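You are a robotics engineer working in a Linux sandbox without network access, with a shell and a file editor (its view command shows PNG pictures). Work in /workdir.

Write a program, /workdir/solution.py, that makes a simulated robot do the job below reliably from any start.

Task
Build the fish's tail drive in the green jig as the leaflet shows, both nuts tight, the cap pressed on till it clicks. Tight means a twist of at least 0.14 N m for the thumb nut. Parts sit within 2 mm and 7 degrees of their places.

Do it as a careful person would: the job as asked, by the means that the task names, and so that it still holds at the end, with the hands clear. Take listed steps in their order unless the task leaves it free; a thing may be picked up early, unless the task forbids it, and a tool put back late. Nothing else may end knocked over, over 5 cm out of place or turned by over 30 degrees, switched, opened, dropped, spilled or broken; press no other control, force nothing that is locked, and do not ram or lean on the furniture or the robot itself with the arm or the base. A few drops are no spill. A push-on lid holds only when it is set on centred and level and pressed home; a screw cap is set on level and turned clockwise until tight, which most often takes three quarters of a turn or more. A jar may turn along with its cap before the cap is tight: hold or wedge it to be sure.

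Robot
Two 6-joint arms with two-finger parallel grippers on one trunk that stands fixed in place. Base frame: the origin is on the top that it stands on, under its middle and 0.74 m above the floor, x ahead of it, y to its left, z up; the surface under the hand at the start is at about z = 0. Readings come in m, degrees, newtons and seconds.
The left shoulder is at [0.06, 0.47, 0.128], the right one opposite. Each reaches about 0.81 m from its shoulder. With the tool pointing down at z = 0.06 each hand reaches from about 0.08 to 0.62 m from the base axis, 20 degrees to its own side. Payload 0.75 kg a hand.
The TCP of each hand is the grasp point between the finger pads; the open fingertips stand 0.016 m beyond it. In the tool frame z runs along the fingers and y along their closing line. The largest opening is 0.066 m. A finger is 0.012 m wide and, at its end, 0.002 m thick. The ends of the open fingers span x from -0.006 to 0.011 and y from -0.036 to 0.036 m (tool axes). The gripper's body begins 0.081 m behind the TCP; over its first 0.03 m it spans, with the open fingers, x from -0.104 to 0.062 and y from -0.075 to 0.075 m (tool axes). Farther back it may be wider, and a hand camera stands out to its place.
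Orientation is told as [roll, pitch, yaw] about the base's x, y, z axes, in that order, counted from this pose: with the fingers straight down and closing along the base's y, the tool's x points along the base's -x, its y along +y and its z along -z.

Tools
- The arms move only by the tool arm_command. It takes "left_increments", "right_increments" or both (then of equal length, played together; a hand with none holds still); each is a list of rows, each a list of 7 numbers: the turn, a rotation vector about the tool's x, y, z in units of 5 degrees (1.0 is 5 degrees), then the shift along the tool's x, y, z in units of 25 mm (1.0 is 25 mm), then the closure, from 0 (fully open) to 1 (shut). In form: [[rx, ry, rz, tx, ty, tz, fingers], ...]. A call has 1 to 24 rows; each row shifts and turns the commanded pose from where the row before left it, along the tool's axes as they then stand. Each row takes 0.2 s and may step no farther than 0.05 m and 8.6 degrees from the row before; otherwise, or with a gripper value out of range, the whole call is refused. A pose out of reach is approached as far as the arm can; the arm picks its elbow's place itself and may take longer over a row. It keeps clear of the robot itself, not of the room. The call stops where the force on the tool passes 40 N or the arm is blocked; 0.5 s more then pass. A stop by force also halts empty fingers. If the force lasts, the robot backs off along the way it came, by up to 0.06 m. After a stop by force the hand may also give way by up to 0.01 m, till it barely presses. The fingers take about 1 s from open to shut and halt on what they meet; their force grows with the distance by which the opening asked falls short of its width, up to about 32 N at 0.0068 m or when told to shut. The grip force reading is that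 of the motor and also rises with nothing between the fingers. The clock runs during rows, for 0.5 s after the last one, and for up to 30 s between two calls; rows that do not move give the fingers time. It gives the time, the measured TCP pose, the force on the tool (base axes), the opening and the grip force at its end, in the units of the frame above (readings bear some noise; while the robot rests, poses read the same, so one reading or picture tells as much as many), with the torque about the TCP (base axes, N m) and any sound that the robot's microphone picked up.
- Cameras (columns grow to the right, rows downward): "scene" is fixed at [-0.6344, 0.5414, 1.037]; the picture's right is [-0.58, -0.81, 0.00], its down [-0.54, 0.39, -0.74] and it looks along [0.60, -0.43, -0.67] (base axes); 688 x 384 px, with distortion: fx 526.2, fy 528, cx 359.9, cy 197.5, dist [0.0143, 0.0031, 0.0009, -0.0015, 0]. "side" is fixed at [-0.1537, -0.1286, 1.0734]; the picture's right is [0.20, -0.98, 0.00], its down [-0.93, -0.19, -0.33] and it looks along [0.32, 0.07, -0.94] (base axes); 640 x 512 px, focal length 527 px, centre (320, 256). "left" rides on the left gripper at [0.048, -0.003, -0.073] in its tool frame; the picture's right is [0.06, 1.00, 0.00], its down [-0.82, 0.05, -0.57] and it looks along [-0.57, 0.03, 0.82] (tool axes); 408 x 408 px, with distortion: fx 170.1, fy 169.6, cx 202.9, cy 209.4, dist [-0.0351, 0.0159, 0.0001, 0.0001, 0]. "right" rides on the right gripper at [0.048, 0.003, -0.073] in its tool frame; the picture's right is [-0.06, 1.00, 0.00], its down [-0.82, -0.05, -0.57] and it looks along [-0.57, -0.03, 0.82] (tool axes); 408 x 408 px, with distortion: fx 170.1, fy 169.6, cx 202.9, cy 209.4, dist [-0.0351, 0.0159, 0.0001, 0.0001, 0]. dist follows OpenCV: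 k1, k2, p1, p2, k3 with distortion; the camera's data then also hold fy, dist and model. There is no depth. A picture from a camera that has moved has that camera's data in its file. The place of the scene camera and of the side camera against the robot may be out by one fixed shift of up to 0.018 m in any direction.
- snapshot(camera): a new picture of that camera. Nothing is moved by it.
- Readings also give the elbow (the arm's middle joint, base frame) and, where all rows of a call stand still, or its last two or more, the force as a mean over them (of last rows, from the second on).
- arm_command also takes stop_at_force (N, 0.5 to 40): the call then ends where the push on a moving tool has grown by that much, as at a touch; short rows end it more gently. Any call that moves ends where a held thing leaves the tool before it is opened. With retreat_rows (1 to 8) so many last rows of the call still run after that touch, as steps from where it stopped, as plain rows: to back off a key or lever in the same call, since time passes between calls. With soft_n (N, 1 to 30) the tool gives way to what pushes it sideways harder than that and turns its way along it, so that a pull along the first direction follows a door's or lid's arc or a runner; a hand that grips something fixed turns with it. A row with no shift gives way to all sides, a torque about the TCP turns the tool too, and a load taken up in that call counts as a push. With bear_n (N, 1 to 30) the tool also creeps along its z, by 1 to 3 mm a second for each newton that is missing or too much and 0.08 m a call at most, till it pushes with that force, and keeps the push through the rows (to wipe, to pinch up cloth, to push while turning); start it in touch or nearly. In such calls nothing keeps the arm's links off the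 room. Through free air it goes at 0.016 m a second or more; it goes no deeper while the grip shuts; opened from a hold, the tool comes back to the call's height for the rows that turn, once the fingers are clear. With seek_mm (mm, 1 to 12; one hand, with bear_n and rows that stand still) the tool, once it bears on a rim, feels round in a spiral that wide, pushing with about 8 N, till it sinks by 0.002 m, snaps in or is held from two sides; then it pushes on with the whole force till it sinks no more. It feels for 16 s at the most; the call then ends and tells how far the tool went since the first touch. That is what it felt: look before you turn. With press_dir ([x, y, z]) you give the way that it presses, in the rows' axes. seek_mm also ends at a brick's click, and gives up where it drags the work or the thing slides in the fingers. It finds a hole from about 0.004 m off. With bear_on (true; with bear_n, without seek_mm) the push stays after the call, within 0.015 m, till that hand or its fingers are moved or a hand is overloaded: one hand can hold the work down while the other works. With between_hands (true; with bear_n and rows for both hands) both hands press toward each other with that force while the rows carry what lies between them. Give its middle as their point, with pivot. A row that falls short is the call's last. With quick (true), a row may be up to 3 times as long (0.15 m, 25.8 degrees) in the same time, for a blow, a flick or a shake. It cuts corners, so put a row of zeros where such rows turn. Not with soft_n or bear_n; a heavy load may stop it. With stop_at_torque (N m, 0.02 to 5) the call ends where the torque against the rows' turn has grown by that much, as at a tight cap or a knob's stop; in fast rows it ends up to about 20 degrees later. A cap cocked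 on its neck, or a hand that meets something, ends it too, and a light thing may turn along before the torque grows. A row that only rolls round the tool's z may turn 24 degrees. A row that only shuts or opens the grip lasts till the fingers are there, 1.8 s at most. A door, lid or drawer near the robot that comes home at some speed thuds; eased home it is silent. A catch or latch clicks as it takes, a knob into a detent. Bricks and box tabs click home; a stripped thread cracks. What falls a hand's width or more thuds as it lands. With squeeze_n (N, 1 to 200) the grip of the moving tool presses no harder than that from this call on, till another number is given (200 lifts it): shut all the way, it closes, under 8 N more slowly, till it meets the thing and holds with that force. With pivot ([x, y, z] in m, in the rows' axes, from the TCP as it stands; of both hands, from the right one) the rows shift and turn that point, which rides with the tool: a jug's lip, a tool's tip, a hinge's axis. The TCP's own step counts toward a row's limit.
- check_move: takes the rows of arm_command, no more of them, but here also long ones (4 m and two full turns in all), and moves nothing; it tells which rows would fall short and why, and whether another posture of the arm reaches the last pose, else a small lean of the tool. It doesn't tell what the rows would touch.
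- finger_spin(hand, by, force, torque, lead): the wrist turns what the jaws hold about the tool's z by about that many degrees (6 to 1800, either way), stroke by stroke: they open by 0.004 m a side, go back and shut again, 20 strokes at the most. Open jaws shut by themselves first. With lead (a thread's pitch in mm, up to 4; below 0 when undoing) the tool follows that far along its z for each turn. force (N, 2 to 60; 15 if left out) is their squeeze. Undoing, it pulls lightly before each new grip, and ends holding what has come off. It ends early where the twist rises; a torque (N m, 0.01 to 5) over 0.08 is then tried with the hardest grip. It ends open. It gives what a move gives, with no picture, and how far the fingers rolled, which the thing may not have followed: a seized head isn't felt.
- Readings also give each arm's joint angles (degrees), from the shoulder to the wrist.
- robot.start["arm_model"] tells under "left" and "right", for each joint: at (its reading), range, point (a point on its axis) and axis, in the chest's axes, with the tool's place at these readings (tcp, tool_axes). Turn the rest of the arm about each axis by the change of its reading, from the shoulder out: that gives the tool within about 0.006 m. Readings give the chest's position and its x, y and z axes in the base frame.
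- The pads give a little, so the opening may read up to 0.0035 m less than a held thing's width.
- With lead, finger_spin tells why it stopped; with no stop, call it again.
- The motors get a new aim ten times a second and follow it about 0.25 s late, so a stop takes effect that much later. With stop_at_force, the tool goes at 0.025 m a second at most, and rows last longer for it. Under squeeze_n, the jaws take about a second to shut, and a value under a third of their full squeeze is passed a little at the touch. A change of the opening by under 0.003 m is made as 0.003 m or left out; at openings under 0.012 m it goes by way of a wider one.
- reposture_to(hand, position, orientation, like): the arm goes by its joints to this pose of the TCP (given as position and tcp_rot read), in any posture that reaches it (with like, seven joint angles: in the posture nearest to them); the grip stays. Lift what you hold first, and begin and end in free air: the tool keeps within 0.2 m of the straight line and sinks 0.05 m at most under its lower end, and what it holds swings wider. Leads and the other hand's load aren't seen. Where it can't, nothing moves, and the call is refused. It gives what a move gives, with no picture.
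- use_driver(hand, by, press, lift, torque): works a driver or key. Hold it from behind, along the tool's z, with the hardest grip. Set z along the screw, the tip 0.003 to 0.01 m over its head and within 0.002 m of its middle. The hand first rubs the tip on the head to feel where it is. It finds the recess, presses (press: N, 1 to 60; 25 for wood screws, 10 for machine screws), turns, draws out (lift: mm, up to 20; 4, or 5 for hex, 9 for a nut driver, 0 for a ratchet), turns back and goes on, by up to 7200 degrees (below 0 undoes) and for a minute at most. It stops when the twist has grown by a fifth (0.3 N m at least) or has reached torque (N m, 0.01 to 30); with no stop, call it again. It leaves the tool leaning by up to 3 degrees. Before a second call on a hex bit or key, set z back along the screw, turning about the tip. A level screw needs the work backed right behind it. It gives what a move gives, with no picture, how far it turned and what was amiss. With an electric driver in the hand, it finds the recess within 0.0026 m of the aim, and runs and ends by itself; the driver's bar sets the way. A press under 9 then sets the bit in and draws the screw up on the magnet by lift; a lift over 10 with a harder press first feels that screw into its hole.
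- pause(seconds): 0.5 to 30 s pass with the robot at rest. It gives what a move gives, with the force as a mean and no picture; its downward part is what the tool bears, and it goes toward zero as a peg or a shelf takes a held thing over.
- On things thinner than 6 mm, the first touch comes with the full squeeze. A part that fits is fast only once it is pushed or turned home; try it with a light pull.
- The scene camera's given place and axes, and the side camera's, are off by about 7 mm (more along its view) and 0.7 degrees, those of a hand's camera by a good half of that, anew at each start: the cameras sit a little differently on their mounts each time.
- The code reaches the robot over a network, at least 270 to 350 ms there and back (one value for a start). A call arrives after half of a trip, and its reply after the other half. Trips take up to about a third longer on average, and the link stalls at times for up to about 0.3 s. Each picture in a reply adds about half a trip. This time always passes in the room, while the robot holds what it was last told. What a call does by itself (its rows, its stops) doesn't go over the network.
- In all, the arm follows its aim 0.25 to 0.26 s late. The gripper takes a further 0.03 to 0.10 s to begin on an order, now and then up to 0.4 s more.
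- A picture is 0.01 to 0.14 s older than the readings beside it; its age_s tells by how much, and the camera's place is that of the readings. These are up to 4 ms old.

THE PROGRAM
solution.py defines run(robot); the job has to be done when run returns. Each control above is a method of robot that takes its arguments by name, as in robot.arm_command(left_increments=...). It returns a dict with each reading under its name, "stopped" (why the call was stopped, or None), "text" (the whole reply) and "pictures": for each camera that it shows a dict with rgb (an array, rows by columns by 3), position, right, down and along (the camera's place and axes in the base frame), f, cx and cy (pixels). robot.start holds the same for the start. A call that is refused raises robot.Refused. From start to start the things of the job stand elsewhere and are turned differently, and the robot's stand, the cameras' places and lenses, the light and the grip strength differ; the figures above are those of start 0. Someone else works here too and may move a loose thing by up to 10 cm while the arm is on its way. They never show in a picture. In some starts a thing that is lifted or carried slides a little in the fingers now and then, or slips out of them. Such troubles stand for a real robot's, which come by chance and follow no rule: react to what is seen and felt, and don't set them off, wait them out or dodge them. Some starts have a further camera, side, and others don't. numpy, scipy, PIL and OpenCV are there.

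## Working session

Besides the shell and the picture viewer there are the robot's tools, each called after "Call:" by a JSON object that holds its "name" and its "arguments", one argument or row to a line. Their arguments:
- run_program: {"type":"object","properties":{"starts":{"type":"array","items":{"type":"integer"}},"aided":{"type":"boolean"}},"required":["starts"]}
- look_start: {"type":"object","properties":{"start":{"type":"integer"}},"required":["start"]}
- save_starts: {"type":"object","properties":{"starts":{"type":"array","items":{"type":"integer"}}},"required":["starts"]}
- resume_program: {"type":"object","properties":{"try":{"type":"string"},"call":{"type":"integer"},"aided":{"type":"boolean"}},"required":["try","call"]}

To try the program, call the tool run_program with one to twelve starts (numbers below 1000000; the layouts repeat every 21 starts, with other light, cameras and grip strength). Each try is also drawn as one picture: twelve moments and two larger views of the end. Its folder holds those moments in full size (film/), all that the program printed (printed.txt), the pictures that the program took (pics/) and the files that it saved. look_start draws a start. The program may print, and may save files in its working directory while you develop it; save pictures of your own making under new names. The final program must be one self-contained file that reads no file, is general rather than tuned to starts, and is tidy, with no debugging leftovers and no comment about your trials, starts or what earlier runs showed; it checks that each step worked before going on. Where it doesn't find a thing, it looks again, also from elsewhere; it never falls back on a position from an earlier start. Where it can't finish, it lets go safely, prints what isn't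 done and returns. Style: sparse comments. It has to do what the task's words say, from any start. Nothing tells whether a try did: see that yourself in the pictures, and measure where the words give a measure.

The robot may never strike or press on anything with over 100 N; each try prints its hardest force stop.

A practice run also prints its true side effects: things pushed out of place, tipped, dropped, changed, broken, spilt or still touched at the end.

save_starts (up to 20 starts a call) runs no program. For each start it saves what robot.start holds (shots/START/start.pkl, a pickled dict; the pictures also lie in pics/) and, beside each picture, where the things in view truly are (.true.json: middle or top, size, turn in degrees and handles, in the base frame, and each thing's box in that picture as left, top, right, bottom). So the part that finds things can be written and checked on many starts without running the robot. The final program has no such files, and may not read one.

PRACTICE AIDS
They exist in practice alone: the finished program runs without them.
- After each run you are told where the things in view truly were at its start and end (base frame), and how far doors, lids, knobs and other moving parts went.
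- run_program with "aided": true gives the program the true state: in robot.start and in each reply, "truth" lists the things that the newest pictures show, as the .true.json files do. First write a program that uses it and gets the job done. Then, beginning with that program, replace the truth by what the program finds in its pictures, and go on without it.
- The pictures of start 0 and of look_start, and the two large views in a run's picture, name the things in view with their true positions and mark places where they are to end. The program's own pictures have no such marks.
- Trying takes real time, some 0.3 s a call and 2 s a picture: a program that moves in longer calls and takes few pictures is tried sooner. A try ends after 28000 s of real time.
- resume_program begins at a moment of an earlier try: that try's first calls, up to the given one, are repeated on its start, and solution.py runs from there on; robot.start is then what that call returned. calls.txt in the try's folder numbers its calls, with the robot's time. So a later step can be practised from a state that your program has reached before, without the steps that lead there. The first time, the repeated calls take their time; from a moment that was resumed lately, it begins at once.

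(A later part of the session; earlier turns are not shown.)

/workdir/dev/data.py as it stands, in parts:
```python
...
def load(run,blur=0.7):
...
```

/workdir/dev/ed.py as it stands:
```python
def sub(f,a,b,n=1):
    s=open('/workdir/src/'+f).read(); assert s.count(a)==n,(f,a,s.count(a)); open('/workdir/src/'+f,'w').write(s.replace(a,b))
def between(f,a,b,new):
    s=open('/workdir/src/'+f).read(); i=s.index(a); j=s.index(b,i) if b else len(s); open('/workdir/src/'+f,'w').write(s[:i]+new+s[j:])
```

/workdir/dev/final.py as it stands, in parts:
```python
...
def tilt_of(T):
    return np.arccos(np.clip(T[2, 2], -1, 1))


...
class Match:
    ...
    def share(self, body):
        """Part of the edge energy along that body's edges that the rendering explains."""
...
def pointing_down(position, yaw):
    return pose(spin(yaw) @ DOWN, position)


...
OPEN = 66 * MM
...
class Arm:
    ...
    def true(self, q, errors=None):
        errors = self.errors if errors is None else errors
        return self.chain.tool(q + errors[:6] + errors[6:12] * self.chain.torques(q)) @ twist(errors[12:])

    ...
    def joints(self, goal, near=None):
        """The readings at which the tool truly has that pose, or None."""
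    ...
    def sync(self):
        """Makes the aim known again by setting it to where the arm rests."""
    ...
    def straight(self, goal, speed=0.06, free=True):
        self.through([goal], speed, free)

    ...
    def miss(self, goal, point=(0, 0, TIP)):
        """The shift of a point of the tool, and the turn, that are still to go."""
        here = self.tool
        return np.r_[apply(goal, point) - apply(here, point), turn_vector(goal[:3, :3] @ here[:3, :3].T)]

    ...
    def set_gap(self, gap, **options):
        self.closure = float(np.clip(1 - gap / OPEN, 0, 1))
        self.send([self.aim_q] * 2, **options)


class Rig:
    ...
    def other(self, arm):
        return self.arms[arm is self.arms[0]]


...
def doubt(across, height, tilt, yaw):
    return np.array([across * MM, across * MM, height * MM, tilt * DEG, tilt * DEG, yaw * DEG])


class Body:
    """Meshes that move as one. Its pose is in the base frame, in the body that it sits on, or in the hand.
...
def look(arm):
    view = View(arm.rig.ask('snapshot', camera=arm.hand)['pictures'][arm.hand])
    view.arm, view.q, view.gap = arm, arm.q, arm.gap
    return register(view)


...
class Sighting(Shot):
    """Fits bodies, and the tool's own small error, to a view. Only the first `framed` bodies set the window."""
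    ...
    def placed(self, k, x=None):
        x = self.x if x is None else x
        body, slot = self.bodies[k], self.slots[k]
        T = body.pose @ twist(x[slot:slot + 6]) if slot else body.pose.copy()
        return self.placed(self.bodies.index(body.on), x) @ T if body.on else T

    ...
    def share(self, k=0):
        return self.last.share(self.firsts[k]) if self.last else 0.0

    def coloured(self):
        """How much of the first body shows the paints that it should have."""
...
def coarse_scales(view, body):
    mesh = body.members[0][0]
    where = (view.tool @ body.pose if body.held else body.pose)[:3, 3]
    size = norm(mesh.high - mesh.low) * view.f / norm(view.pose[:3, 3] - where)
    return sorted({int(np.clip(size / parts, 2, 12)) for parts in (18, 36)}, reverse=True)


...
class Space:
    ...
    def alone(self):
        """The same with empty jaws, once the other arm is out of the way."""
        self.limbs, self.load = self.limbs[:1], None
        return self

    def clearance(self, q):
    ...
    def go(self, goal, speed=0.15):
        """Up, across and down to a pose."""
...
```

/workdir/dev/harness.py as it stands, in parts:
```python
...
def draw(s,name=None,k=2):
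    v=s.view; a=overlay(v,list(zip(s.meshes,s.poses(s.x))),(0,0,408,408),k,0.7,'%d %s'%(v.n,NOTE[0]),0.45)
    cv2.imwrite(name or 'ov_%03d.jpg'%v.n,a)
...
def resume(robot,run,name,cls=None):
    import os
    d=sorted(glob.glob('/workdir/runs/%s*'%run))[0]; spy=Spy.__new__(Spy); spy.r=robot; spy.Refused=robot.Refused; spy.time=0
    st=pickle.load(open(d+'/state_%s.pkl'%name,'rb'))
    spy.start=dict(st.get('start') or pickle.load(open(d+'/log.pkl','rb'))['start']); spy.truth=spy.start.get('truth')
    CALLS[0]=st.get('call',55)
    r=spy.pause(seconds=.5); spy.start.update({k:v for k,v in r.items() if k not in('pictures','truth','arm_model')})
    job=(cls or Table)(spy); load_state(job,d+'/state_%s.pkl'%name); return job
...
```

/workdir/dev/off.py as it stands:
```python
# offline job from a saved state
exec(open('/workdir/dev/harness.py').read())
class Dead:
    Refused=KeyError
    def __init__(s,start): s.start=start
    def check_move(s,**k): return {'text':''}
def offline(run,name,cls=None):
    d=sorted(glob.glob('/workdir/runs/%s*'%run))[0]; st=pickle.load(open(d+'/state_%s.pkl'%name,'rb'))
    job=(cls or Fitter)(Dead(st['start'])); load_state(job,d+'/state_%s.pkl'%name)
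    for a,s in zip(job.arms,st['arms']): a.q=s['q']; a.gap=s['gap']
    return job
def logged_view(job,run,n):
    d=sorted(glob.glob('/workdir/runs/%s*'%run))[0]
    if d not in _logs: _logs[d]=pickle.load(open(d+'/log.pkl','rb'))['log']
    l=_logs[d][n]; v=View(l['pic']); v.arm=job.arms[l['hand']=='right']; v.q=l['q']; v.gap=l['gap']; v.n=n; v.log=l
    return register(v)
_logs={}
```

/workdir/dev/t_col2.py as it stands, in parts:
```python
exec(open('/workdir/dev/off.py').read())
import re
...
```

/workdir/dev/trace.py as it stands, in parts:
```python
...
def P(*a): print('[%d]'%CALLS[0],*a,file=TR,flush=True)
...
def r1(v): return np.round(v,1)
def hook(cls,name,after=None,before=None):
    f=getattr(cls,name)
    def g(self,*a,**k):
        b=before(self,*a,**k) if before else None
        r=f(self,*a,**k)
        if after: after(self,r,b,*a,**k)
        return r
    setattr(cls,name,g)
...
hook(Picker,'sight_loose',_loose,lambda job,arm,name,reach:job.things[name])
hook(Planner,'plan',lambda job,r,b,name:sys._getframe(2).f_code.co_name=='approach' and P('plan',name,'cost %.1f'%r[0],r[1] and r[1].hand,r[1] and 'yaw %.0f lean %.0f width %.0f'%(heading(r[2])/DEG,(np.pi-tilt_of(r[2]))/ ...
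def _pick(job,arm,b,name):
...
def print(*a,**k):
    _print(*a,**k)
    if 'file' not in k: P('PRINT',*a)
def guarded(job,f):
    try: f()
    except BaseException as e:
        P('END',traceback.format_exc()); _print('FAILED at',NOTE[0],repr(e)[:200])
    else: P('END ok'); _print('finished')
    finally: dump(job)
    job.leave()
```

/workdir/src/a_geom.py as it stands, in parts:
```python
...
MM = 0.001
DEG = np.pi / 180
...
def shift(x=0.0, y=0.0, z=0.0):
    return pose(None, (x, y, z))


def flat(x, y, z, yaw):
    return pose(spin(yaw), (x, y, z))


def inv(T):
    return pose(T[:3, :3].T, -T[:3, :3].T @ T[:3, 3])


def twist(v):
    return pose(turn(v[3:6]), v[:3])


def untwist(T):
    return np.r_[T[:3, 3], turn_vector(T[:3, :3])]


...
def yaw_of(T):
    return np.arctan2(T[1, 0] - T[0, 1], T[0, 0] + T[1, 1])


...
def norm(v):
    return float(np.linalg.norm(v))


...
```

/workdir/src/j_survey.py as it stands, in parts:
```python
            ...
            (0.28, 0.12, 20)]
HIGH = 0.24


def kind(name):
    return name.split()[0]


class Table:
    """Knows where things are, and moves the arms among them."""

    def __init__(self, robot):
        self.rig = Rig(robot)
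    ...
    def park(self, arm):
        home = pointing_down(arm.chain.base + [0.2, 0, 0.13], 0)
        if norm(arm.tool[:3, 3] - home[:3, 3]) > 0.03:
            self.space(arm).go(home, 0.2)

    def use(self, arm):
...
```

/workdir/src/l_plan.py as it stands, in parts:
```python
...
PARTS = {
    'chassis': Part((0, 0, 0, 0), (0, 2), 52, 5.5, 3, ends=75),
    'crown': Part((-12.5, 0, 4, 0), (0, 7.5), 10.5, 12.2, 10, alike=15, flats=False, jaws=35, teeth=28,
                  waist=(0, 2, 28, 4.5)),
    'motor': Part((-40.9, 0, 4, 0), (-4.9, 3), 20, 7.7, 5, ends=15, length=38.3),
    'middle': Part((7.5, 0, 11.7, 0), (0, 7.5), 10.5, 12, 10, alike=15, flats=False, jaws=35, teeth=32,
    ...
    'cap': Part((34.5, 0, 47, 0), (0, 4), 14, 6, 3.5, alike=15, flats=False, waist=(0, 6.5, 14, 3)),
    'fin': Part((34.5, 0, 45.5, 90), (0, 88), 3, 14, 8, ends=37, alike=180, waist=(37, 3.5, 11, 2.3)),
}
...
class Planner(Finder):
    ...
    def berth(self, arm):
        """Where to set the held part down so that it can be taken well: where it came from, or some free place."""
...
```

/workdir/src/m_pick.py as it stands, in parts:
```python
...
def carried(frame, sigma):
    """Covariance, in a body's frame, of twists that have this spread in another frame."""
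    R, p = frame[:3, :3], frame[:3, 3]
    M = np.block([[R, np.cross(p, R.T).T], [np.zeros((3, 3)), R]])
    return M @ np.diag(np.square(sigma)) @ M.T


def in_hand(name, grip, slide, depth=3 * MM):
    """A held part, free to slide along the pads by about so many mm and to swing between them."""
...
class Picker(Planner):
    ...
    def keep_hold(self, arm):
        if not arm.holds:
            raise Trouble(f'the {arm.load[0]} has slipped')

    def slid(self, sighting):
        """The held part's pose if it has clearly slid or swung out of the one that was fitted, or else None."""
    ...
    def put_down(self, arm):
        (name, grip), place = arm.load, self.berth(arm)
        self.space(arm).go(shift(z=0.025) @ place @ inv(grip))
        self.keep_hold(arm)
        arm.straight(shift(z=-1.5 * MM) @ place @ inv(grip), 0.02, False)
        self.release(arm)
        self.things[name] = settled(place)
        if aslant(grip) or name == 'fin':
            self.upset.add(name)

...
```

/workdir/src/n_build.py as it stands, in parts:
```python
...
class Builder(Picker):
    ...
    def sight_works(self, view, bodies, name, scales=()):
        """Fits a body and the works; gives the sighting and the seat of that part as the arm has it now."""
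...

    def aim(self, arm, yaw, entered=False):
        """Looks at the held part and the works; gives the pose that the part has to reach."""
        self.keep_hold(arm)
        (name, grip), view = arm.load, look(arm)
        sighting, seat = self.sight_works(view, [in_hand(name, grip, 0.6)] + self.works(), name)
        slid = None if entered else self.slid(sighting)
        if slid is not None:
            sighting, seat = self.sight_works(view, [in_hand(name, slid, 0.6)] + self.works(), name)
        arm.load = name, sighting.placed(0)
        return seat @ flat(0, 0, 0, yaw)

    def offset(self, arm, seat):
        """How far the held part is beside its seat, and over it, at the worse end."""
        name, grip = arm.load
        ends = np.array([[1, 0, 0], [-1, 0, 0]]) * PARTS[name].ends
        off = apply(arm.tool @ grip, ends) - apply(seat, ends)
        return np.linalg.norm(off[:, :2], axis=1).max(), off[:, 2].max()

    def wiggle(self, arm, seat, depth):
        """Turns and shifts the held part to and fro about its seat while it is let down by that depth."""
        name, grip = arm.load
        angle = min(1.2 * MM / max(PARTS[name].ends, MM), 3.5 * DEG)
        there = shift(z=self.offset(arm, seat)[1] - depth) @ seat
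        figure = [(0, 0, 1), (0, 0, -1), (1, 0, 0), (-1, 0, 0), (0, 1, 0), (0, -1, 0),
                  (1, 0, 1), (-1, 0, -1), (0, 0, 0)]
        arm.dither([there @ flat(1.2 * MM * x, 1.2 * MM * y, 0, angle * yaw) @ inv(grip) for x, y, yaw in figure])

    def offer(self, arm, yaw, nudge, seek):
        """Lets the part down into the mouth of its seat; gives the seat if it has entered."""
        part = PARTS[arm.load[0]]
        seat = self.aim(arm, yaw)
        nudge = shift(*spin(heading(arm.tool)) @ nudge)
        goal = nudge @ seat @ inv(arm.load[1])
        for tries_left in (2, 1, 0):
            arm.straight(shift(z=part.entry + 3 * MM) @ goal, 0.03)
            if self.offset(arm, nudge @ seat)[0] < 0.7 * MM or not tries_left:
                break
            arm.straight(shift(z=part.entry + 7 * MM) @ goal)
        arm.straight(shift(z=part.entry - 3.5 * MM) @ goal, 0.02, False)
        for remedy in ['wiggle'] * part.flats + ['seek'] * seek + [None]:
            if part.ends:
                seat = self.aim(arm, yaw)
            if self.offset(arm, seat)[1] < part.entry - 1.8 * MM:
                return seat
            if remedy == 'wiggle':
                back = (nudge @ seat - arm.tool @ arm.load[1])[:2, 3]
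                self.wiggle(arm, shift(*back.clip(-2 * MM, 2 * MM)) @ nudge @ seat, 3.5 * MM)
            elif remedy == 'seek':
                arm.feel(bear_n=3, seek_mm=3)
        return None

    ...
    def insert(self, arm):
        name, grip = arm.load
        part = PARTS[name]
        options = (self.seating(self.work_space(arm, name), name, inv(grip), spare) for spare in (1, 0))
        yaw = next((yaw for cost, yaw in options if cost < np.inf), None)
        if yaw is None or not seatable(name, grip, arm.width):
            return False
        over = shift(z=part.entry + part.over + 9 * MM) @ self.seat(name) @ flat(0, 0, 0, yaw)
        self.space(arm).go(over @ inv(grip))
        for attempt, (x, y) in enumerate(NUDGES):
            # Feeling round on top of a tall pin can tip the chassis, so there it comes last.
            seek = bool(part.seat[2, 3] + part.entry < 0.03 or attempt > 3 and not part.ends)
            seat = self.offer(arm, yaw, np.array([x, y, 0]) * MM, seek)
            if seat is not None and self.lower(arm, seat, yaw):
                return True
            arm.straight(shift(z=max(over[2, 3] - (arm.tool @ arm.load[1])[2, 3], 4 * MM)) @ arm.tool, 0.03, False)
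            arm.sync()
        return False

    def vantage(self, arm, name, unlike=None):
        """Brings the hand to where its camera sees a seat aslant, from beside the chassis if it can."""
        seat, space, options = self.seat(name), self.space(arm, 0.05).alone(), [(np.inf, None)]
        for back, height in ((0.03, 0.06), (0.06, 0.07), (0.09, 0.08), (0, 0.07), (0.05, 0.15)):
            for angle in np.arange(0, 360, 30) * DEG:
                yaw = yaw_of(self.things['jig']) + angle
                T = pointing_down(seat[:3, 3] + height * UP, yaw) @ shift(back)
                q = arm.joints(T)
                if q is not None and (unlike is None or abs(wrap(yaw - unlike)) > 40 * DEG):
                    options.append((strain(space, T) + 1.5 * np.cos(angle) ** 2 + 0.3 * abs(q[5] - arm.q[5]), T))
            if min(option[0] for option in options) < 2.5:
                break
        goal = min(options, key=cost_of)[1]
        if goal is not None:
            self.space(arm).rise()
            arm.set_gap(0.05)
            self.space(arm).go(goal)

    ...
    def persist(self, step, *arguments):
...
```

```bash
cd /workdir; awk '/install fin/,/END/' runs/072_start287/trace.txt | cut -c1-190 | grep -v "STATE\|sync\|roll" | head -70
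```

```text
[1333] ==== install fin t=2350 cpu 199 mem 485
[1338]  loose fin pic 175 share 0.74 moved [-15.3  -5.5  -1.3   0.    0.    6.3] [ 287.3 -385.4   10.7] yaw 111.3 tilt 0.0 TRUTH [ 282. -386.] yaw 111 tilt 0 z [ 12. 177.]
[1342]  loose fin pic 176 share 0.32 moved [-1.2 -0.3 -1.7  0.   0.   0.2] [ 288.  -386.4    8.9] yaw 111.5 tilt 0.0 TRUTH [ 282. -386.] yaw 111 tilt 0 z [ 12. 177.]
[1344]  loose fin pic 177 share 0.26 moved [ 0.2 -0.  -0.1  0.   0.  -0.1] [ 288.  -386.2    8.8] yaw 111.4 tilt 0.0 TRUTH [ 282. -386.] yaw 111 tilt 0 z [ 12. 177.]
[1348]  held fin pic 178 share 0.29 change [-0.3 -0.4 -0.4 -0.1 -0.1 -0.   3.4] gap 2.3 TRUTH [ 282. -388.] yaw 111 tilt 1 z [ 36. 201.]
[1351]   OFFER [0. 0.]
[1352]  works fin pic 179 shares [0.62 0.79 0.67 0.83] tool [ 1.5 -0.5  0.3 -0.2 -0.6  0. ] first [-0.2 -0.1 -0.4 -0.1 -0.2 -0.   4.7] off [ 1.1 -0.5 22.   0.4 -1.  -1.1]
[1353]    offset [ 1.3 18.3] xy [0.7 1. ] F [1.4 1.2 0.7]
[1355]    offset [ 1.4 16.7] xy [ 0.1 -1.3] F [-2.1 -5.4 -3.5]
[1357]    offset [ 0.9 18.5] xy [ 0.6 -0.6] F [-0.5 -2.8 -2.9]
[1359]  works fin pic 180 shares [0.61 0.81 0.72 0.63] tool [ 2.2 -0.7  0.3 -0.  -0.7  0. ] first [ 0.1 -0.  -0.3 -0.  -0.2  0.   4.1] off [-0.3  0.3 10.  -0.1 -0.3  0.8]
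[1359]    offset [ 0.9 10.3] xy [-0.2  0.4] F [-2.3 -5.7 -3. ]
[1361]  works fin pic 181 shares [0.73 0.79 0.7  0.61] tool [ 1.7 -0.6  0.2 -0.3 -0.7 -0. ] first [ 0.5 -2.6 -0.  -1.3 -0.3 -0.2  1.9] off [ 0.8  4.3  9.7  0.3 -0.8  0.7]
[1361]    offset [ 4.9 10.1] xy [0.9 4.4] F [ 1.2  5.6 13.5]
[1361]    WIGGLE
[1363]  works fin pic 182 shares [0.62 0.78 0.68 0.38] tool [ 1.8 -0.7  0.4 -0.3 -0.8  0. ] first [ 1.   2.  -0.1  1.  -0.6  0.2  0.7] off [ 2.4  2.9  5.7  1.2 -0.8  2.9]
[1363]    offset [5.4 6.2] xy [2.6 2.9] F [0.6 0.6 0.2]
[1363]    WIGGLE
[1365]  works fin pic 183 shares [0.68 0.81 0.77 0.  ] tool [ 2.4 -0.3  0.4 -0.2 -0.9  0. ] first [ 0.5 -0.5 -0.  -0.4 -0.2  0.   1.5] off [ 2.5  3.1  5.5 -0.  -0.8 -0.4]
[1365]    offset [4.2 5.9] xy [2.7 3. ] F [0.5 2.5 5.6]
[1365]    WIGGLE
[1367]  works fin pic 184 shares [0.62 0.81 0.76 0.  ] tool [ 2.2 -0.4  0.3 -0.2 -0.9  0.1] first [ 0.7  0.5 -0.   0.3 -0.4 -0.   1.4] off [ 2.7  2.7  5.4  0.8 -0.7 -0.7]
[1367]    offset [4.2 5.8] xy [2.9 2.6] F [-2.  -8.   0.9]
[1367]   LET GO swing -2.6
[1377]  seated fin pic 185 shares [0.49 0.73 0.84 0.94] tool [-0.4 -0.2 -0.   0.   0.1  0. ] col 0.90 off [ -2.1   2.2   8.1   4.3 -11.3  -1. ] TRUTH [140. -81.] yaw 0 tilt 15 z [ 38. 250.]
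[1383]  seated fin pic 186 shares [0.6  0.82 0.8  0.  ] tool [-0.1 -0.7  0.5 -0.3 -0.3  0. ] col 0.18 off [-10.6   3.7   8.6  -0.5   5.2   0.2] TRUTH [140. -81.] yaw 0 tilt 15 z [ 38. 250.]
[1383]  CHECK fin 0.015356666959858427 TRUTH [140. -81.] yaw 0 tilt 15 z [ 38. 250.]
[1383]   EASE DOWN
[1388]  seated fin pic 187 shares [0.56 0.81 0.76 0.54] tool [ 1.7 -0.3  0.6 -0.3 -0.5  0.1] col 0.50 off [-2.8  3.4  1.5 -0.3  4.1  1.4] TRUTH [140. -81.] yaw 0 tilt 15 z [ 38. 250.]
[1389]    ?? MOVED arm [166. -83.  58.] [162. -84.  58.] tilt 6
[1390]    ?? MOVED fin [140. -81. 144.] [143. -78. 144.] tilt 13
[1390]    ?? MOVED cap [165. -84.  63.] [162. -82.  62.] tilt 7
[1393]  works fin pic 188 shares [0.48 0.83 0.83 0.  ] tool [ 1.3 -0.5  0.3 -0.1 -0.5  0. ] first [-0.9 -0.9 -0.3 -0.5  0.2 -0.2  0.4] off [ 4.5  3.   6.9  0.6 -0.1 -3.7]
[1393]    offset [7.2 6.9] xy [4.6 3.1] F [-1.  -4.2  3.8]
[1393]    WIGGLE
[1395]  works fin pic 189 shares [0.51 0.83 0.8  0.37] tool [ 1.4 -0.2  0.3 -0.1 -0.5  0. ] first [-0.5  0.3 -0.2  0.2  0.  -0.3  0.8] off [ 3.5  2.4  6.7  1.1 -0.4  3.5]
[1395]    offset [5.8 6.9] xy [3.7 2.2] F [ 1.  -1.7  4.3]
[1395]    WIGGLE
[1397]  works fin pic 190 shares [ 0.48  0.85  0.84 -0.19] tool [ 1.4 -0.2  0.3 -0.1 -0.6  0. ] first [-1.  -0.4 -0.2 -0.3  0.3  0.2 -0.1] off [ 2.8  2.7  6.3  0.7 -0.2 -0.5]
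[1397]    offset [4.2 6.4] xy [3.1 2.5] F [2.1 6.1 9.5]
[1397]    WIGGLE
[1399]  works fin pic 191 shares [0.52 0.83 0.84 0.06] tool [ 1.6 -0.3  0.3 -0.1 -0.5  0. ] first [-1.4  0.1 -0.3  0.1  0.4 -0.  -0.1] off [ 1.6  2.7  6.1  1.2 -0.  -0.5]
[1399]    offset [3.5 6.1] xy [1.9 2.6] F [0.8 2.6 7. ]
[1399]   LET GO swing -3.8
[1409]  seated fin pic 192 shares [0.56 0.76 0.87 0.91] tool [-0.6 -0.8  0.4 -0.3  0.2  0. ] col 0.86 off [-1.5 -5.2  8.3  0.4 -9.3 -9.7] TRUTH [139. -81.] yaw -2 tilt 16 z [ 37. 251.]
[1414]  seated fin pic 193 shares [0.42 0.77 0.79 0.73] tool [-0.7 -0.4  0.3 -0.3 -0.1  0.1] col 0.18 off [-0.3  1.9 11.6 -0.1 10.5  1.4] TRUTH [139. -81.] yaw -2 tilt 16 z [ 37. 251.]
[1414]  CHECK fin 0.014268091824166553 TRUTH [139. -81.] yaw -2 tilt 16 z [ 37. 251.]
[1414]   EASE DOWN
[1419]  seated fin pic 194 shares [0.35 0.82 0.79 0.  ] tool [ 0.6  0.9  0.2 -0.4 -0.4  0.5] col 0.14 off [-3.2  7.3  1.2 -1.   6.6 -5.3] TRUTH [139. -81.] yaw -2 tilt 16 z [ 37. 251.]
[1421]    ?? MOVED fin [139. -82. 144.] [144. -73. 145.] tilt 13
[1422] PRINT the fin sat askew; trying again
[1424] ==== install fin t=2671 cpu 324 mem 587
[1426]   OFFER [0. 0.]
[1427]  works fin pic 195 shares [0.46 0.68 0.59 0.54] tool [ 0.7 -0.5  0.3 -0.3 -0.4  0.1] first [-0.9 -1.1 -0.3 -0.7  0.1 -0.3  0.7] off [-0.1 -1.9 23.2 -0.4 -0.6 14.6]
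[1428]    offset [ 1.4 15.7] xy [-1.  -0.4] F [-0.5 -0.1 -2.9]
[1429]    ?? MOVED cap [162. -82.  62.] [165. -84.  62.] tilt 1
[1430]    offset [ 1.1 18.1] xy [0.1 0.9] F [1.8 4.3 2.4]
[1432]    offset [ 1.1 16.7] xy [-0.8 -0.4] F [-0.1  1.3 -1.4]
[1434]  works fin pic 196 shares [0.49 0.87 0.83 0.83] tool [ 0.9 -0.6  0.2 -0.3 -0.3  0. ] first [-0.3  0.4 -0.2  0.3 -0.  -0.   0.9] off [-0.7 -0.4 10.4  0.2 -0.1 -5.3]
[1434]    offset [ 3.9 10.5] xy [-0.7 -0.2] F [-0.5 -1.2 -0.6]
[1435]    ?? MOVED cap [165. -84.  62.] [160. -83.  62.] tilt 11
[1436]  works fin pic 197 shares [0.44 0.84 0.8  0.74] tool [ 1.4 -1.   0.4 -0.5 -0.6  0.1] first [-0.7 -0.2 -0.3 -0.2  0.1 -0.   0.6] off [-2.8  0.6  0.1  0.5 -0.2 -8.1]
[1436]    offset [6.2 0.3] xy [-2.7  0.8] F [-0.9 -2.3  0. ]
[1436]   LET GO swing -4.9
[1439]    ?? MOVED fin [119. -65. 126.] [103.   3.  35.] tilt 81
[1439]    ?? MOVED cap [160. -83.  62.] [165. -84.  62.] tilt 0
[1446]  seated fin pic 198 shares [0.64 0.73 0.93 0.  ] tool [-0.2  1.   0.4  0.5 -0.   0. ] col 0.11 off [ 2.4  1.6 -0.2 -9.  -2.3 -5.2] TRUTH [103.   3.] yaw 268 tilt 81 z [-28.  98.]
[1453]  seated fin pic 199 shares [0.11 0.73 0.95 0.  ] tool [-0.3 -0.1  0.6 -0.2 -0.3  0.1] col 0.40 off [ -0.4   0.3   0.3 -11.2  -0.6 -16. ] TRUTH [103.   3.] yaw 268 tilt 81 z [-28.  98.
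[1453]  CHECK fin None TRUTH [103.   3.] yaw 268 tilt 81 z [-28.  98.]
[1453]  HUNT fin
```

```bash
cd /workdir; cat > dev/tr.py <<'EOF'
import sys,glob,pickle,numpy as np
RUN=sorted(glob.glob('/workdir/runs/%s*'%sys.argv[1]))[0]; L=pickle.load(open(RUN+'/log.pkl','rb'))['log']
names=sys.argv[2].split(',')
for n in range(int(sys.argv[3]),int(sys.argv[4])+1):
    print(n,' | '.join('%s %s yaw %.0f tilt %.0f z %s'%(t['name'],np.round(np.array(t['centre'])*1e3),t['yaw'],t['tilt'],np.round(np.array(t['foot_top_z'])*1e3)) for t in L[n]['truth'] if t['name'] in names))
EOF
python dev/tr.py 072_start287 "tail fin,fin arm" 178 197; python dev/tr.py 071 "tail fin,fin arm" 139 156
```

```text
178 fin arm [166. -84.  58.] yaw 92 tilt 0 z [47. 69.] | tail fin [ 282. -388.  119.] yaw 21 tilt 1 z [ 36. 201.]
179 fin arm [166. -84.  58.] yaw 92 tilt 0 z [47. 69.] | tail fin [167. -84. 163.] yaw -88 tilt 1 z [ 79. 248.]
180 fin arm [166. -84.  58.] yaw 92 tilt 0 z [47. 69.] | tail fin [167. -83. 151.] yaw -87 tilt 0 z [ 69. 234.]
181 fin arm [166. -82.  58.] yaw 91 tilt 3 z [46. 69.] | tail fin [167. -79. 151.] yaw -88 tilt 0 z [ 68. 234.]
182 fin arm [167. -83.  58.] yaw 88 tilt 8 z [41. 75.] | tail fin [169. -82. 147.] yaw -90 tilt 1 z [ 64. 230.]
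183 fin arm [168. -83.  58.] yaw 84 tilt 8 z [41. 75.] | tail fin [169. -81. 147.] yaw -93 tilt 0 z [ 64. 230.]
184 fin arm [168. -83.  58.] yaw 84 tilt 8 z [41. 75.] | tail fin [169. -82. 147.] yaw -94 tilt 1 z [ 64. 230.]
185 fin arm [163. -83.  58.] yaw 86 tilt 8 z [41. 76.] | tail fin [140. -81. 144.] yaw -90 tilt 15 z [ 38. 250.]
186 fin arm [163. -83.  58.] yaw 86 tilt 8 z [41. 76.] | tail fin [140. -81. 144.] yaw -90 tilt 15 z [ 38. 250.]
187 fin arm [163. -83.  58.] yaw 86 tilt 8 z [41. 76.] | tail fin [140. -81. 144.] yaw -90 tilt 15 z [ 38. 250.]
188 fin arm [161. -83.  58.] yaw 83 tilt 9 z [40. 76.] | tail fin [136. -80. 143.] yaw -93 tilt 17 z [ 35. 251.]
189 fin arm [160. -84.  58.] yaw 87 tilt 10 z [40. 77.] | tail fin [135. -83. 143.] yaw -90 tilt 17 z [ 34. 252.]
190 fin arm [160. -83.  58.] yaw 82 tilt 10 z [40. 76.] | tail fin [135. -80. 143.] yaw -94 tilt 17 z [ 34. 252.]
191 fin arm [160. -83.  58.] yaw 82 tilt 10 z [40. 76.] | tail fin [135. -81. 143.] yaw -94 tilt 17 z [ 34. 252.]
192 fin arm [162. -83.  58.] yaw 84 tilt 8 z [41. 76.] | tail fin [139. -81. 144.] yaw -92 tilt 16 z [ 37. 251.]
193 fin arm [162. -83.  58.] yaw 84 tilt 8 z [41. 76.] | tail fin [139. -81. 144.] yaw -92 tilt 16 z [ 37. 251.]
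194 fin arm [162. -83.  58.] yaw 84 tilt 8 z [41. 76.] | tail fin [139. -81. 144.] yaw -92 tilt 16 z [ 37. 251.]
195 fin arm [164. -84.  58.] yaw 72 tilt 0 z [47. 69.] | tail fin [129. -83. 158.] yaw -93 tilt 19 z [ 47. 268.]
196 fin arm [165. -84.  58.] yaw 77 tilt 0 z [47. 69.] | tail fin [131. -74. 145.] yaw -107 tilt 19 z [ 35. 255.]
197 fin arm [160. -83.  59.] yaw 85 tilt 14 z [37. 80.] | tail fin [130. -76. 136.] yaw -103 tilt 18 z [ 26. 245.]
139 fin arm [135. -15.  58.] yaw -91 tilt 0 z [47. 69.] | tail fin [-36. 296. 120.] yaw 167 tilt 0 z [ 37. 203.]
140 fin arm [135. -15.  58.] yaw -91 tilt 0 z [47. 69.] | tail fin [134. -15. 163.] yaw -91 tilt 0 z [ 80. 246.]
141 fin arm [135. -15.  58.] yaw -90 tilt 0 z [47. 69.] | tail fin [137. -14. 151.] yaw -90 tilt 2 z [ 65. 236.]
142 fin arm [134. -17.  58.] yaw -86 tilt 6 z [42. 74.] | tail fin [135. -14. 147.] yaw -89 tilt 2 z [ 61. 233.]
143 fin arm [134. -17.  58.] yaw -82 tilt 7 z [42. 74.] | tail fin [136. -15. 147.] yaw -86 tilt 2 z [ 60. 233.]
144 fin arm [134. -17.  58.] yaw -82 tilt 6 z [43. 74.] | tail fin [136. -15. 147.] yaw -86 tilt 2 z [ 60. 233.]
145 fin arm [134. -18.  58.] yaw -82 tilt 6 z [43. 74.] | tail fin [137. -16. 147.] yaw -86 tilt 3 z [ 60. 233.]
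146 fin arm [136. -15.  58.] yaw -84 tilt 0 z [47. 69.] | tail fin [135.  -5. 137.] yaw -91 tilt 4 z [ 54. 220.]
147 fin arm [136. -15.  58.] yaw -84 tilt 0 z [47. 69.] | tail fin [135.  -5. 137.] yaw -91 tilt 4 z [ 54. 220.]
148 fin arm [136. -15.  58.] yaw -84 tilt 0 z [47. 69.] | tail fin [135.  -5. 137.] yaw -91 tilt 4 z [ 54. 220.]
149 fin arm [136. -18.  58.] yaw -77 tilt 5 z [46. 70.] | tail fin [135. -15. 138.] yaw -84 tilt 0 z [ 56. 221.]
150 fin arm [135. -15.  58.] yaw -82 tilt 0 z [47. 69.] | tail fin [134.  -7. 137.] yaw -89 tilt 3 z [ 54. 220.]
151 fin arm [135. -15.  58.] yaw -82 tilt 0 z [47. 69.] | tail fin [134.  -7. 137.] yaw -89 tilt 3 z [ 54. 220.]
152 fin arm [135. -15.  58.] yaw -82 tilt 0 z [47. 69.] | tail fin [134.  -7. 137.] yaw -89 tilt 3 z [ 54. 220.]
153 fin arm [135. -16.  58.] yaw -82 tilt 0 z [47. 69.] | tail fin [134. -16. 165.] yaw -81 tilt 0 z [ 82. 248.]
154 fin arm [135. -16.  58.] yaw -82 tilt 0 z [47. 69.] | tail fin [134. -17. 152.] yaw -81 tilt 1 z [ 69. 236.]
155 fin arm [135. -17.  58.] yaw -81 tilt 1 z [47. 69.] | tail fin [134. -17. 140.] yaw -81 tilt 1 z [ 57. 224.]
156 fin arm [135. -16.  58.] yaw -88 tilt 0 z [47. 69.] | tail fin [135. -16. 137.] yaw -88 tilt 0 z [ 55. 220.]
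```

```bash
cd /workdir; cat > dev/finstat.py <<'EOF'
import sys,glob,pickle,numpy as np,re
for d in sorted(glob.glob('/workdir/runs/0[5-9]*')):
    if d.split('/')[-1][:3]<sys.argv[1]: continue
    try: T=open(d+'/trace.txt').read(); L=pickle.load(open(d+'/log.pkl','rb'))['log']
    except Exception: continue
    if '==== install fin' not in T: continue
    T=T[T.index('==== install fin'):]
    lz=[float(m.split()[2]) for m in re.findall(r'loose fin pic \d+ share \S+ moved \[.*?\] \[(.*?)\]',T)]
    h=re.findall(r'held fin pic \d+ share (\S+) change \[(.*?)\]',T)
    out=[]
    for n,first,off in re.findall(r'works fin pic (\d+) .*first \[(.*?)\] off \[(.*?)\]',T)[:5]:
        t=[t for t in L[int(n)]['truth'] or [] if t['name']=='tail fin']
        if t: out.append('%.1f/%.0f'%(float(off.split()[2]),t[0]['centre'][2]*1e3-137))
    print(d.split('/')[-1],'loose z',lz[:4],'held',[(a,b.split()[2],b.split()[6]) for a,b in h[:1]],' '.join(out),'offers',T.count('OFFER'),'wig',T.count('WIGGLE'),'ease',T.count('EASE'))
EOF
python dev/finstat.py 058
```

```text
059_start217 loose z [11.9, 12.2, 12.2] held [('0.37', '0.1', '-0.3')] 23.4/28 10.2/14 -1.0/3 offers 1 wig 0 ease 0
059_start218 loose z [] held []  offers 0 wig 0 ease 0
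059_start220 loose z [13.0, 11.7] held [('0.65', '0.1', '0.5')] 22.9/24 12.9/14 8.6/9 -0.1/0 offers 1 wig 1 ease 0
059_start223 loose z [12.2, 11.9] held [('0.66', '-0.2', '-0.6')] 22.4/19 9.6/6 4.0/0 4.0/0 offers 1 wig 1 ease 0
059_start224 loose z [11.8, 11.2] held [('0.25', '-0.1', '1.2')] 22.6/24 9.1/11 -1.0/1 offers 1 wig 0 ease 0
059_start230 loose z [12.4, 11.8] held [('0.46', '-0.2', '1.8')] 22.1/25 9.4/12 0.3/3 -0.7/3 offers 1 wig 0 ease 0
062_start237 loose z [12.3, 12.1, 12.1] held [('0.42', '-0.5', '3.')] 21.6/23 7.7/9 0.9/2 offers 1 wig 0 ease 0
062_start239 loose z [12.0, 12.0] held [('0.65', '-0.', '0.5')] 20.7/23 6.9/9 -2.0/0 offers 1 wig 0 ease 0
063_start244 loose z [12.6, 11.9] held [('0.52', '-0.', '-0.1')] 22.5/23 10.2/11 -0.2/0 offers 1 wig 0 ease 0
063_start250 loose z [12.9, 11.7] held [('0.56', '0.', '0.5')] 23.4/24 9.9/11 -0.4/0 offers 1 wig 0 ease 0
064_start252 loose z [11.3, 11.3, 11.4] held [('0.56', '-0.1', '1.9')] 24.0/25 13.6/14 13.6/15 22.8/24 11.6/13 offers 2 wig 1 ease 0
064_start253 loose z [12.7, 11.6] held [('0.65', '-0.2', '1.2')] 17.4/18 10.2/11 -0.5/1 offers 1 wig 0 ease 0
064_start254 loose z [12.4, 12.1, 11.9] held [('0.29', '-0.1', '1.3')] 23.2/24 11.3/12 -0.5/1 -2.4/1 offers 1 wig 0 ease 0
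064_start255 loose z [12.0, 11.6] held [('0.46', '-0.1', '1.7')] 20.2/22 17.1/22 10.1/16 -3.0/3 offers 1 wig 0 ease 0
064_start256 loose z [12.2, 11.6, 11.4] held [('0.59', '-0.3', '2.8')] 19.8/23 11.8/15 -2.3/1 0.4/2 offers 1 wig 0 ease 1
064_start259 loose z [-0.5, 0.4, 12.8, 12.3] held [('0.51', '-0.2', '0.6')] 23.9/28 11.8/16 -0.3/3 offers 1 wig 0 ease 0
064_start261 loose z [12.3, 11.8] held [('0.29', '-0.1', '1.')] 19.5/14 9.7/4 5.6/0 5.5/0 5.5/0 offers 4 wig 8 ease 0
064_start262 loose z [12.3, 12.1] held [('0.54', '-0.', '0.3')] 22.2/19 10.2/7 3.6/0 3.7/0 offers 1 wig 1 ease 0
064_start264 loose z [12.1, 12.0] held [('0.61', '-0.1', '1.4')] 21.3/23 11.1/13 1.7/4 0.1/3 offers 1 wig 1 ease 0
065_start278 loose z [12.5, 10.8, 11.5] held [('0.45', '-0.3', '1.8')] 24.0/26 6.8/9 -1.7/0 offers 1 wig 0 ease 0
067_start267 loose z [11.2, 12.6, 12.9, 12.7] held [('0.50', '2.4', '-0.6')] 22.4/27 10.0/14 1.4/4 offers 1 wig 0 ease 1
068_start267 loose z [11.2, 12.6, 12.7, 12.7] held [('0.52', '2.2', '-0.4')] 20.8/25 9.8/15 5.7/9 1.1/5 offers 1 wig 1 ease 24
069_start267 loose z [11.4, 12.6, 12.7, 12.7] held [('0.51', '2.2', '-0.4')] 20.5/25 10.2/14 5.3/7 -0.6/5 -2.2/4 offers 1 wig 1 ease 3
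070_start280 loose z [11.0, 11.5] held [('0.46', '0.2', '0.1')] 25.1/29 9.7/14 0.3/4 offers 1 wig 0 ease 0
071_start281 loose z [12.4, 11.3, 10.2] held [('0.64', '-0.2', '-0.3')] 21.6/26 22.4/26 10.0/14 6.3/10 5.9/10 offers 2 wig 3 ease 2
072_start287 loose z [10.7, 8.9, 8.8, 19.2] held [('0.29', '-0.4', '3.4')] 22.0/26 10.0/14 9.7/14 5.7/10 5.5/10 offers 2 wig 6 ease 2
```

```bash
cd /workdir; export OMP_NUM_THREADS=1 OPENBLAS_NUM_THREADS=1; cat > dev/finstat2.py <<'EOF'
exec(open('/workdir/dev/off.py').read())
import re
for d in sorted(glob.glob('/workdir/runs/0[5-9]*')):
    RUN=d.split('/')[-1]
    if RUN[:3]<sys.argv[1]: continue
    try: T=open(d+'/trace.txt').read(); L=pickle.load(open(d+'/log.pkl','rb'))['log']; job=offline(RUN,'pressed')
    except Exception as e: continue
    if '==== install fin' not in T: continue
    T=T[T.index('==== install fin'):]
    out=[]
    pics=[(int(n),None,None) for n in re.findall(r'held fin pic (\d+)',T)[:1]]+[(int(n),float(off.split()[2]),tool) for n,tool,off in re.findall(r'works fin pic (\d+) .*tool \[(.*?)\] first .* off \[(.*?)\]',T)[:2]]
    for n,off,tool in pics:
        l=L[n]; arm=job.arms[l['hand']=='right']; tl=arm.true(l['q']); t=[t for t in l['truth'] if t['name']=='tail fin'][0]
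        fz=(tl@l['load'][1])[2,3]*1e3+82.3
        out.append('true-assumed %.1f'%(t['centre'][2]*1e3-fz)+('' if off is None else ' seat err %.1f'%(fz-off-137.3)))
    print(RUN,l['hand'],'lean %.0f'%(180-tilt_of(tl)/DEG),' | '.join(out))
EOF
python dev/finstat2.py 059
```

```text
059_start217 right lean 0 true-assumed -0.0 | true-assumed 3.0 seat err 1.3 | true-assumed 2.5 seat err 1.0
059_start218 right lean 0 
059_start220 right lean 1 true-assumed 0.9 | true-assumed 0.0 seat err 0.8 | true-assumed -0.2 seat err 1.0
059_start223 right lean 0 true-assumed 0.8 | true-assumed -4.9 seat err 1.2 | true-assumed -4.9 seat err 1.0
059_start224 right lean 1 true-assumed 0.9 | true-assumed -0.1 seat err 1.2 | true-assumed 0.3 seat err 1.3
059_start230 right lean 1 true-assumed 0.2 | true-assumed 1.5 seat err 1.1 | true-assumed 0.3 seat err 2.0
062_start237 right lean 1 true-assumed 0.5 | true-assumed 0.3 seat err 0.8 | true-assumed 0.4 seat err 0.6
062_start239 left lean 0 true-assumed 0.3 | true-assumed 1.2 seat err 0.8 | true-assumed 1.3 seat err 0.5
063_start244 right lean 0 true-assumed 0.4 | true-assumed -0.7 seat err 0.9 | true-assumed -0.6 seat err 1.1
063_start250 right lean 1 true-assumed 0.6 | true-assumed -0.7 seat err 1.0 | true-assumed -0.0 seat err 0.8
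064_start252 right lean 1 true-assumed 1.4 | true-assumed 0.1 seat err 0.6 | true-assumed -0.2 seat err 0.3
064_start253 right lean 0 true-assumed 0.7 | true-assumed -0.7 seat err 1.0 | true-assumed -0.9 seat err 1.4
064_start254 right lean 0 true-assumed 1.1 | true-assumed -0.5 seat err 1.0 | true-assumed -0.2 seat err 0.6
064_start255 right lean 8 true-assumed 1.1 | true-assumed 0.2 seat err 1.3 | true-assumed 0.2 seat err 4.4
064_start256 right lean 1 true-assumed 0.9 | true-assumed 1.4 seat err 1.5 | true-assumed 1.7 seat err 1.2
064_start259 right lean 1 true-assumed -0.6 | true-assumed 2.5 seat err 1.3 | true-assumed 2.9 seat err 1.0
064_start261 right lean 1 true-assumed 1.0 | true-assumed -6.6 seat err 0.8 | true-assumed -6.8 seat err 0.8
064_start262 right lean 0 true-assumed 0.4 | true-assumed -5.1 seat err 1.6 | true-assumed -5.0 seat err 1.5
064_start264 left lean 0 true-assumed -0.2 | true-assumed 0.6 seat err 0.8 | true-assumed 0.4 seat err 1.2
065_start278 right lean 1 true-assumed 0.4 | true-assumed 0.7 seat err 1.0 | true-assumed 0.6 seat err 1.3
067_start267 right lean 50 true-assumed -77.0 | true-assumed 1.4 seat err 2.9 | true-assumed 0.5 seat err 3.2
070_start280 right lean 0 true-assumed 0.7 | true-assumed 3.0 seat err 0.6 | true-assumed 3.2 seat err 0.8
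071_start281 left lean 0 true-assumed 1.9 | true-assumed 3.4 seat err 0.7 | true-assumed 3.4 seat err -0.1
072_start287 right lean 1 true-assumed 3.5 | true-assumed 2.4 seat err 1.3 | true-assumed 2.6 seat err 1.1
```

```bash
cd /workdir; export OMP_NUM_THREADS=1 OPENBLAS_NUM_THREADS=1; cp -r src dev/src_072; cat src/a_geom.py | sed -n 1,100p; cat > /tmp/e.py <<'EOF'
exec(open('/workdir/dev/ed.py').read())
between('n_build.py','    def aim(self, arm, yaw, entered=False):','    def offset(self','''    def aim(self, arm, yaw, entered=False):
        """Looks at the held part and the works; gives the pose that the part has to reach."""
        self.keep_hold(arm)
        name, grip = arm.load
        side = self.side_view(self.rig.other(arm)) if name == 'fin' else None
        view = look(arm)
        sighting, seat = self.sight_works(view, [in_hand(name, grip, 0.6)] + self.works(), name)
        moved = side and self.sight_beside(side, inv(seat) @ arm.tool @ sighting.placed(0))
        if moved is not None:
            moved = inv(arm.tool) @ seat @ moved
        elif not entered:
            moved = self.slid(sighting)
        if moved is not None:
            sighting, seat = self.sight_works(view, [in_hand(name, moved, 0.6)] + self.works(), name)
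        arm.load = name, sighting.placed(0)
        return seat @ flat(0, 0, 0, yaw)

    def side_view(self, arm):
        """A picture from that hand of the face of the fin, which the hand that holds it sees only edge on."""
        seat, space = self.seat('fin'), self.space(arm, OPEN)
        across = yaw_of(seat) + np.pi / 2 * np.sign(seat[:3, 1] @ (seat[:3, 3] - arm.chain.base))
        for distance, angle in itertools.product((0.25, 0.28, 0.32, 0.36), np.array([0, 20, -20, 40, -40]) * DEG):
            goal = pointing_down((*seat[:2, 3], HIGH - 0.02), across + angle) @ shift(distance)
            q = arm.joints(goal)
            if q is not None and space.clearance(q) > 0.02 or norm(untwist(inv(goal) @ arm.tool)) < 0.03:
                if norm(arm.miss(goal)[:3]) > 0.05:
                    arm.sync()
                    arm.set_gap(OPEN)
                    self.space(arm).go(goal)
                return look(arm)
        return None

    def sight_beside(self, view, off):
        """The pose in its seat of the held fin, as a view of its face corrects this one, or None."""
        works, place = self.works(), self.place('fin')
        sigma = carried(shift(*PARTS['fin'].tips), np.array([5 * MM, 0.5 * MM, 5 * MM, 0.3 * DEG, 10 * DEG, 0.3 * DEG]))
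        body = Body(MESH['fin'], self.seat('fin') @ off, sigma)
        rough = Sighting(view, [body], coarse=coarse_scales(view, body), scales=(2,))
        body = Body(MESH['fin'], place @ off, sigma, on=works[1], depth=0.3 * MM)
        sighting = Sighting(view, [body] + works, 4, doubt(2, 2, 0.5, 0.5), scales=(3, 2, 1),
                            start=body.pose @ twist(rough.x[7:13]))
        if sighting.share() < 0.4 or sighting.coloured() < 0.6:
            return None
        return inv(sighting.placed(2) @ place) @ sighting.placed(0)

''')
sub('n_build.py','''        arm.straight(shift(z=part.entry - 3.5 * MM) @ goal, 0.02, False)
''','''        # Under the fin the shaft tips a little even if the pegs have not entered.
        inside = part.entry - 5 * MM * (arm.load[0] == 'fin')
        arm.straight(shift(z=inside - 3.5 * MM) @ goal, 0.02, False)
''')
sub('n_build.py','''[1] < part.entry - 1.8 * MM:''','''[1] < inside - 1.8 * MM:''')
sub('n_build.py','''        self.space(arm).go(over @ inv(grip))
''','''        self.space(self.use(arm)).go(over @ inv(grip))
''')
sub('n_build.py','''        seat, space, options = self.seat(name), self.space(arm, 0.05).alone(), [(np.inf, None)]
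''','''        seat, space, options = self.seat(name), self.space(self.use(arm), 0.05).alone(), [(np.inf, None)]
''')
sub('m_pick.py','''(name, grip), place = arm.load, self.berth(arm)''','''(name, grip), place = arm.load, self.berth(self.use(arm))''')
sub('l_plan.py','''(0, 88), 3, 14, 8, ends=37''','''(0, 88), 3, 14, 7, ends=37''')
EOF
python /tmp/e.py
cat >> dev/trace.py <<'EOF'
def _beside(job,r,b,view,off):
    s=SIGHT[0]; draw(s); t=[t for t in job.rig.robot.truth or [] if t['name']=='tail fin']
    P(' beside pic',view.n,'shares',np.array([s.share(k) for k in range(len(s.bodies))]),'col %.2f'%s.coloured(),'tool',r1(s.x[:6]*U),'from',r1(untwist(off@flat(0,0,0,-np.pi*(off[0,0]<0)))*U),'to',r is not None and r1(untwist(r@flat(0,0,0,-np.pi*(off[0,0]<0)))*U),t and 'TRUE h %.0f tilt %.0f'%(t[0]['centre'][2]*1e3-137.3,t[0]['tilt']))
hook(Builder,'sight_beside',_beside)
SIGHT=[None]
hook(Sighting,'__init__',lambda s,r,b,*a,**k:SIGHT.__setitem__(0,s))
EOF
cat > solution.py <<'EOF'
exec(open('/workdir/dev/trace.py').read())
def run(robot):
    job=resume(robot,'072_start287','pressed',Fitter)
    guarded(job,lambda:job.persist(job.install,'fin'))
EOF
grep "STATE pressed" runs/07[0-2]*/trace.txt runs/064*/trace.txt
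```

```text
"""Builds the fish's tail drive in the green jig.

Every part is located by fitting a rendered model to pictures of the hand cameras. The same
fits calibrate the arms, and tell after each step whether the part has gone home.
"""
import contextlib
import copy
import itertools
from collections import namedtuple

import cv2
import numpy as np
from scipy import sparse
from scipy.linalg import block_diag
from scipy.spatial import Delaunay, KDTree
from scipy.spatial.transform import Rotation

MM = 0.001
DEG = np.pi / 180
DOWN = np.diag([-1.0, 1.0, -1.0])
UP = np.array([0.0, 0.0, 1.0])


# ---------------------------------------------------------------- geometry

def turn(v):
    return cv2.Rodrigues(np.asarray(v, float))[0]


def turn_vector(R):
    return Rotation.from_matrix(R).as_rotvec()


def spin(angle):
    return turn([0, 0, angle])


def pose(R=None, p=(0, 0, 0)):
    T = np.eye(4)
    if R is not None:
        T[:3, :3] = R
    T[:3, 3] = p
    return T


def shift(x=0.0, y=0.0, z=0.0):
    return pose(None, (x, y, z))


def flat(x, y, z, yaw):
    return pose(spin(yaw), (x, y, z))


def inv(T):
    return pose(T[:3, :3].T, -T[:3, :3].T @ T[:3, 3])


def twist(v):
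    return pose(turn(v[3:6]), v[:3])


def untwist(T):
    return np.r_[T[:3, 3], turn_vector(T[:3, :3])]


def apply(T, points):
    return np.asarray(points, float) @ T[:3, :3].T + T[:3, 3]


def yaw_of(T):
    return np.arctan2(T[1, 0] - T[0, 1], T[0, 0] + T[1, 1])


def tilt_of(T):
    return np.arccos(np.clip(T[2, 2], -1, 1))


def tumbled(T):
    return tilt_of(T) > 45 * DEG


def wrap(angle, period=2 * np.pi):
    return (angle + period / 2) % period - period / 2


def norm(v):
    return float(np.linalg.norm(v))


def cost_of(option):
    return option[0]


def best_first(scored):
    return sorted(scored, key=lambda option: -option[0])


def jacobian(function, x, step=1e-6):
    base = function(x)
    return base, np.stack([(function(x + step * e) - base) / step for e in np.eye(len(x))], -1)
runs/070_start280/trace.txt:[738] STATE pressed call 738 t=1540
runs/071_start281/trace.txt:[1160] STATE pressed call 1160 t=2017
runs/072_start287/trace.txt:[1333] STATE pressed call 1333 t=2350
runs/064_start252/trace.txt:[732] STATE pressed call 732 t=1551
runs/064_start253/trace.txt:[661] STATE pressed call 661 t=1387
runs/064_start254/trace.txt:[796] STATE pressed call 796 t=1639
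runs/064_start255/trace.txt:[682] STATE pressed call 682 t=1444
runs/064_start256/trace.txt:[669] STATE pressed call 669 t=1453
runs/064_start259/trace.txt:[681] STATE pressed call 681 t=1426
runs/064_start261/trace.txt:[789] STATE pressed call 789 t=1640
runs/064_start262/trace.txt:[710] STATE pressed call 710 t=1540
runs/064_start264/trace.txt:[681] STATE pressed call 681 t=1419
```

```bash
cd /workdir; export OMP_NUM_THREADS=1 OPENBLAS_NUM_THREADS=1; cat > /tmp/e.py <<'EOF'
exec(open('/workdir/dev/ed.py').read())
between('n_build.py','    def side_view(self, arm):','    def sight_beside(self','''    def side_view(self, arm):
        """A picture from that hand of the face of the fin, which the hand that holds it sees only edge on."""
        seat, space = self.seat('fin'), self.space(arm, OPEN)
        across = yaw_of(seat) + np.pi / 2 * np.sign(seat[:3, 1] @ (seat[:3, 3] - arm.chain.base))
        for distance, angle in itertools.product((0.25, 0.28, 0.32, 0.36), np.array([0, 20, -20, 40, -40]) * DEG):
            goal = pointing_down((*seat[:2, 3], HIGH - 0.02), across + angle) @ shift(distance)
            if parked(arm) and (q := arm.joints(goal)) is not None and space.clearance(q) > 0.02:
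                arm.sync()
                arm.set_gap(OPEN)
                self.space(arm).go(goal)
        return None if parked(arm) else look(arm)

''')
sub('j_survey.py','''        home = pointing_down(arm.chain.base + [0.2, 0, 0.13], 0)
        if norm(arm.tool[:3, 3] - home[:3, 3]) > 0.03:
            self.space(arm).go(home, 0.2)
''','''        if not parked(arm):
            self.space(arm).go(pointing_down(arm.chain.base + HOME, 0), 0.2)
''')
sub('j_survey.py','''HIGH = 0.24


def kind(name):
    return name.split()[0]
''','''HIGH = 0.24
HOME = np.array([0.2, 0, 0.13])


def kind(name):
    return name.split()[0]


def parked(arm):
    return norm(arm.tool[:3, 3] - arm.chain.base - HOME) < 0.03
''')
EOF
python /tmp/e.py; sed -i "s/072_start287/070_start280/" solution.py; python dev/lint.py | tail -5
```

```text
unused fitted in sight_seated
unused pitch in sight_seated
unknown attrs {'cost', 'astype'}
never used ['force']
long lines [752, 1237, 1300, 1720, 1942, 1965, 1969, 2067, 2219, 2491] lines 2783
```

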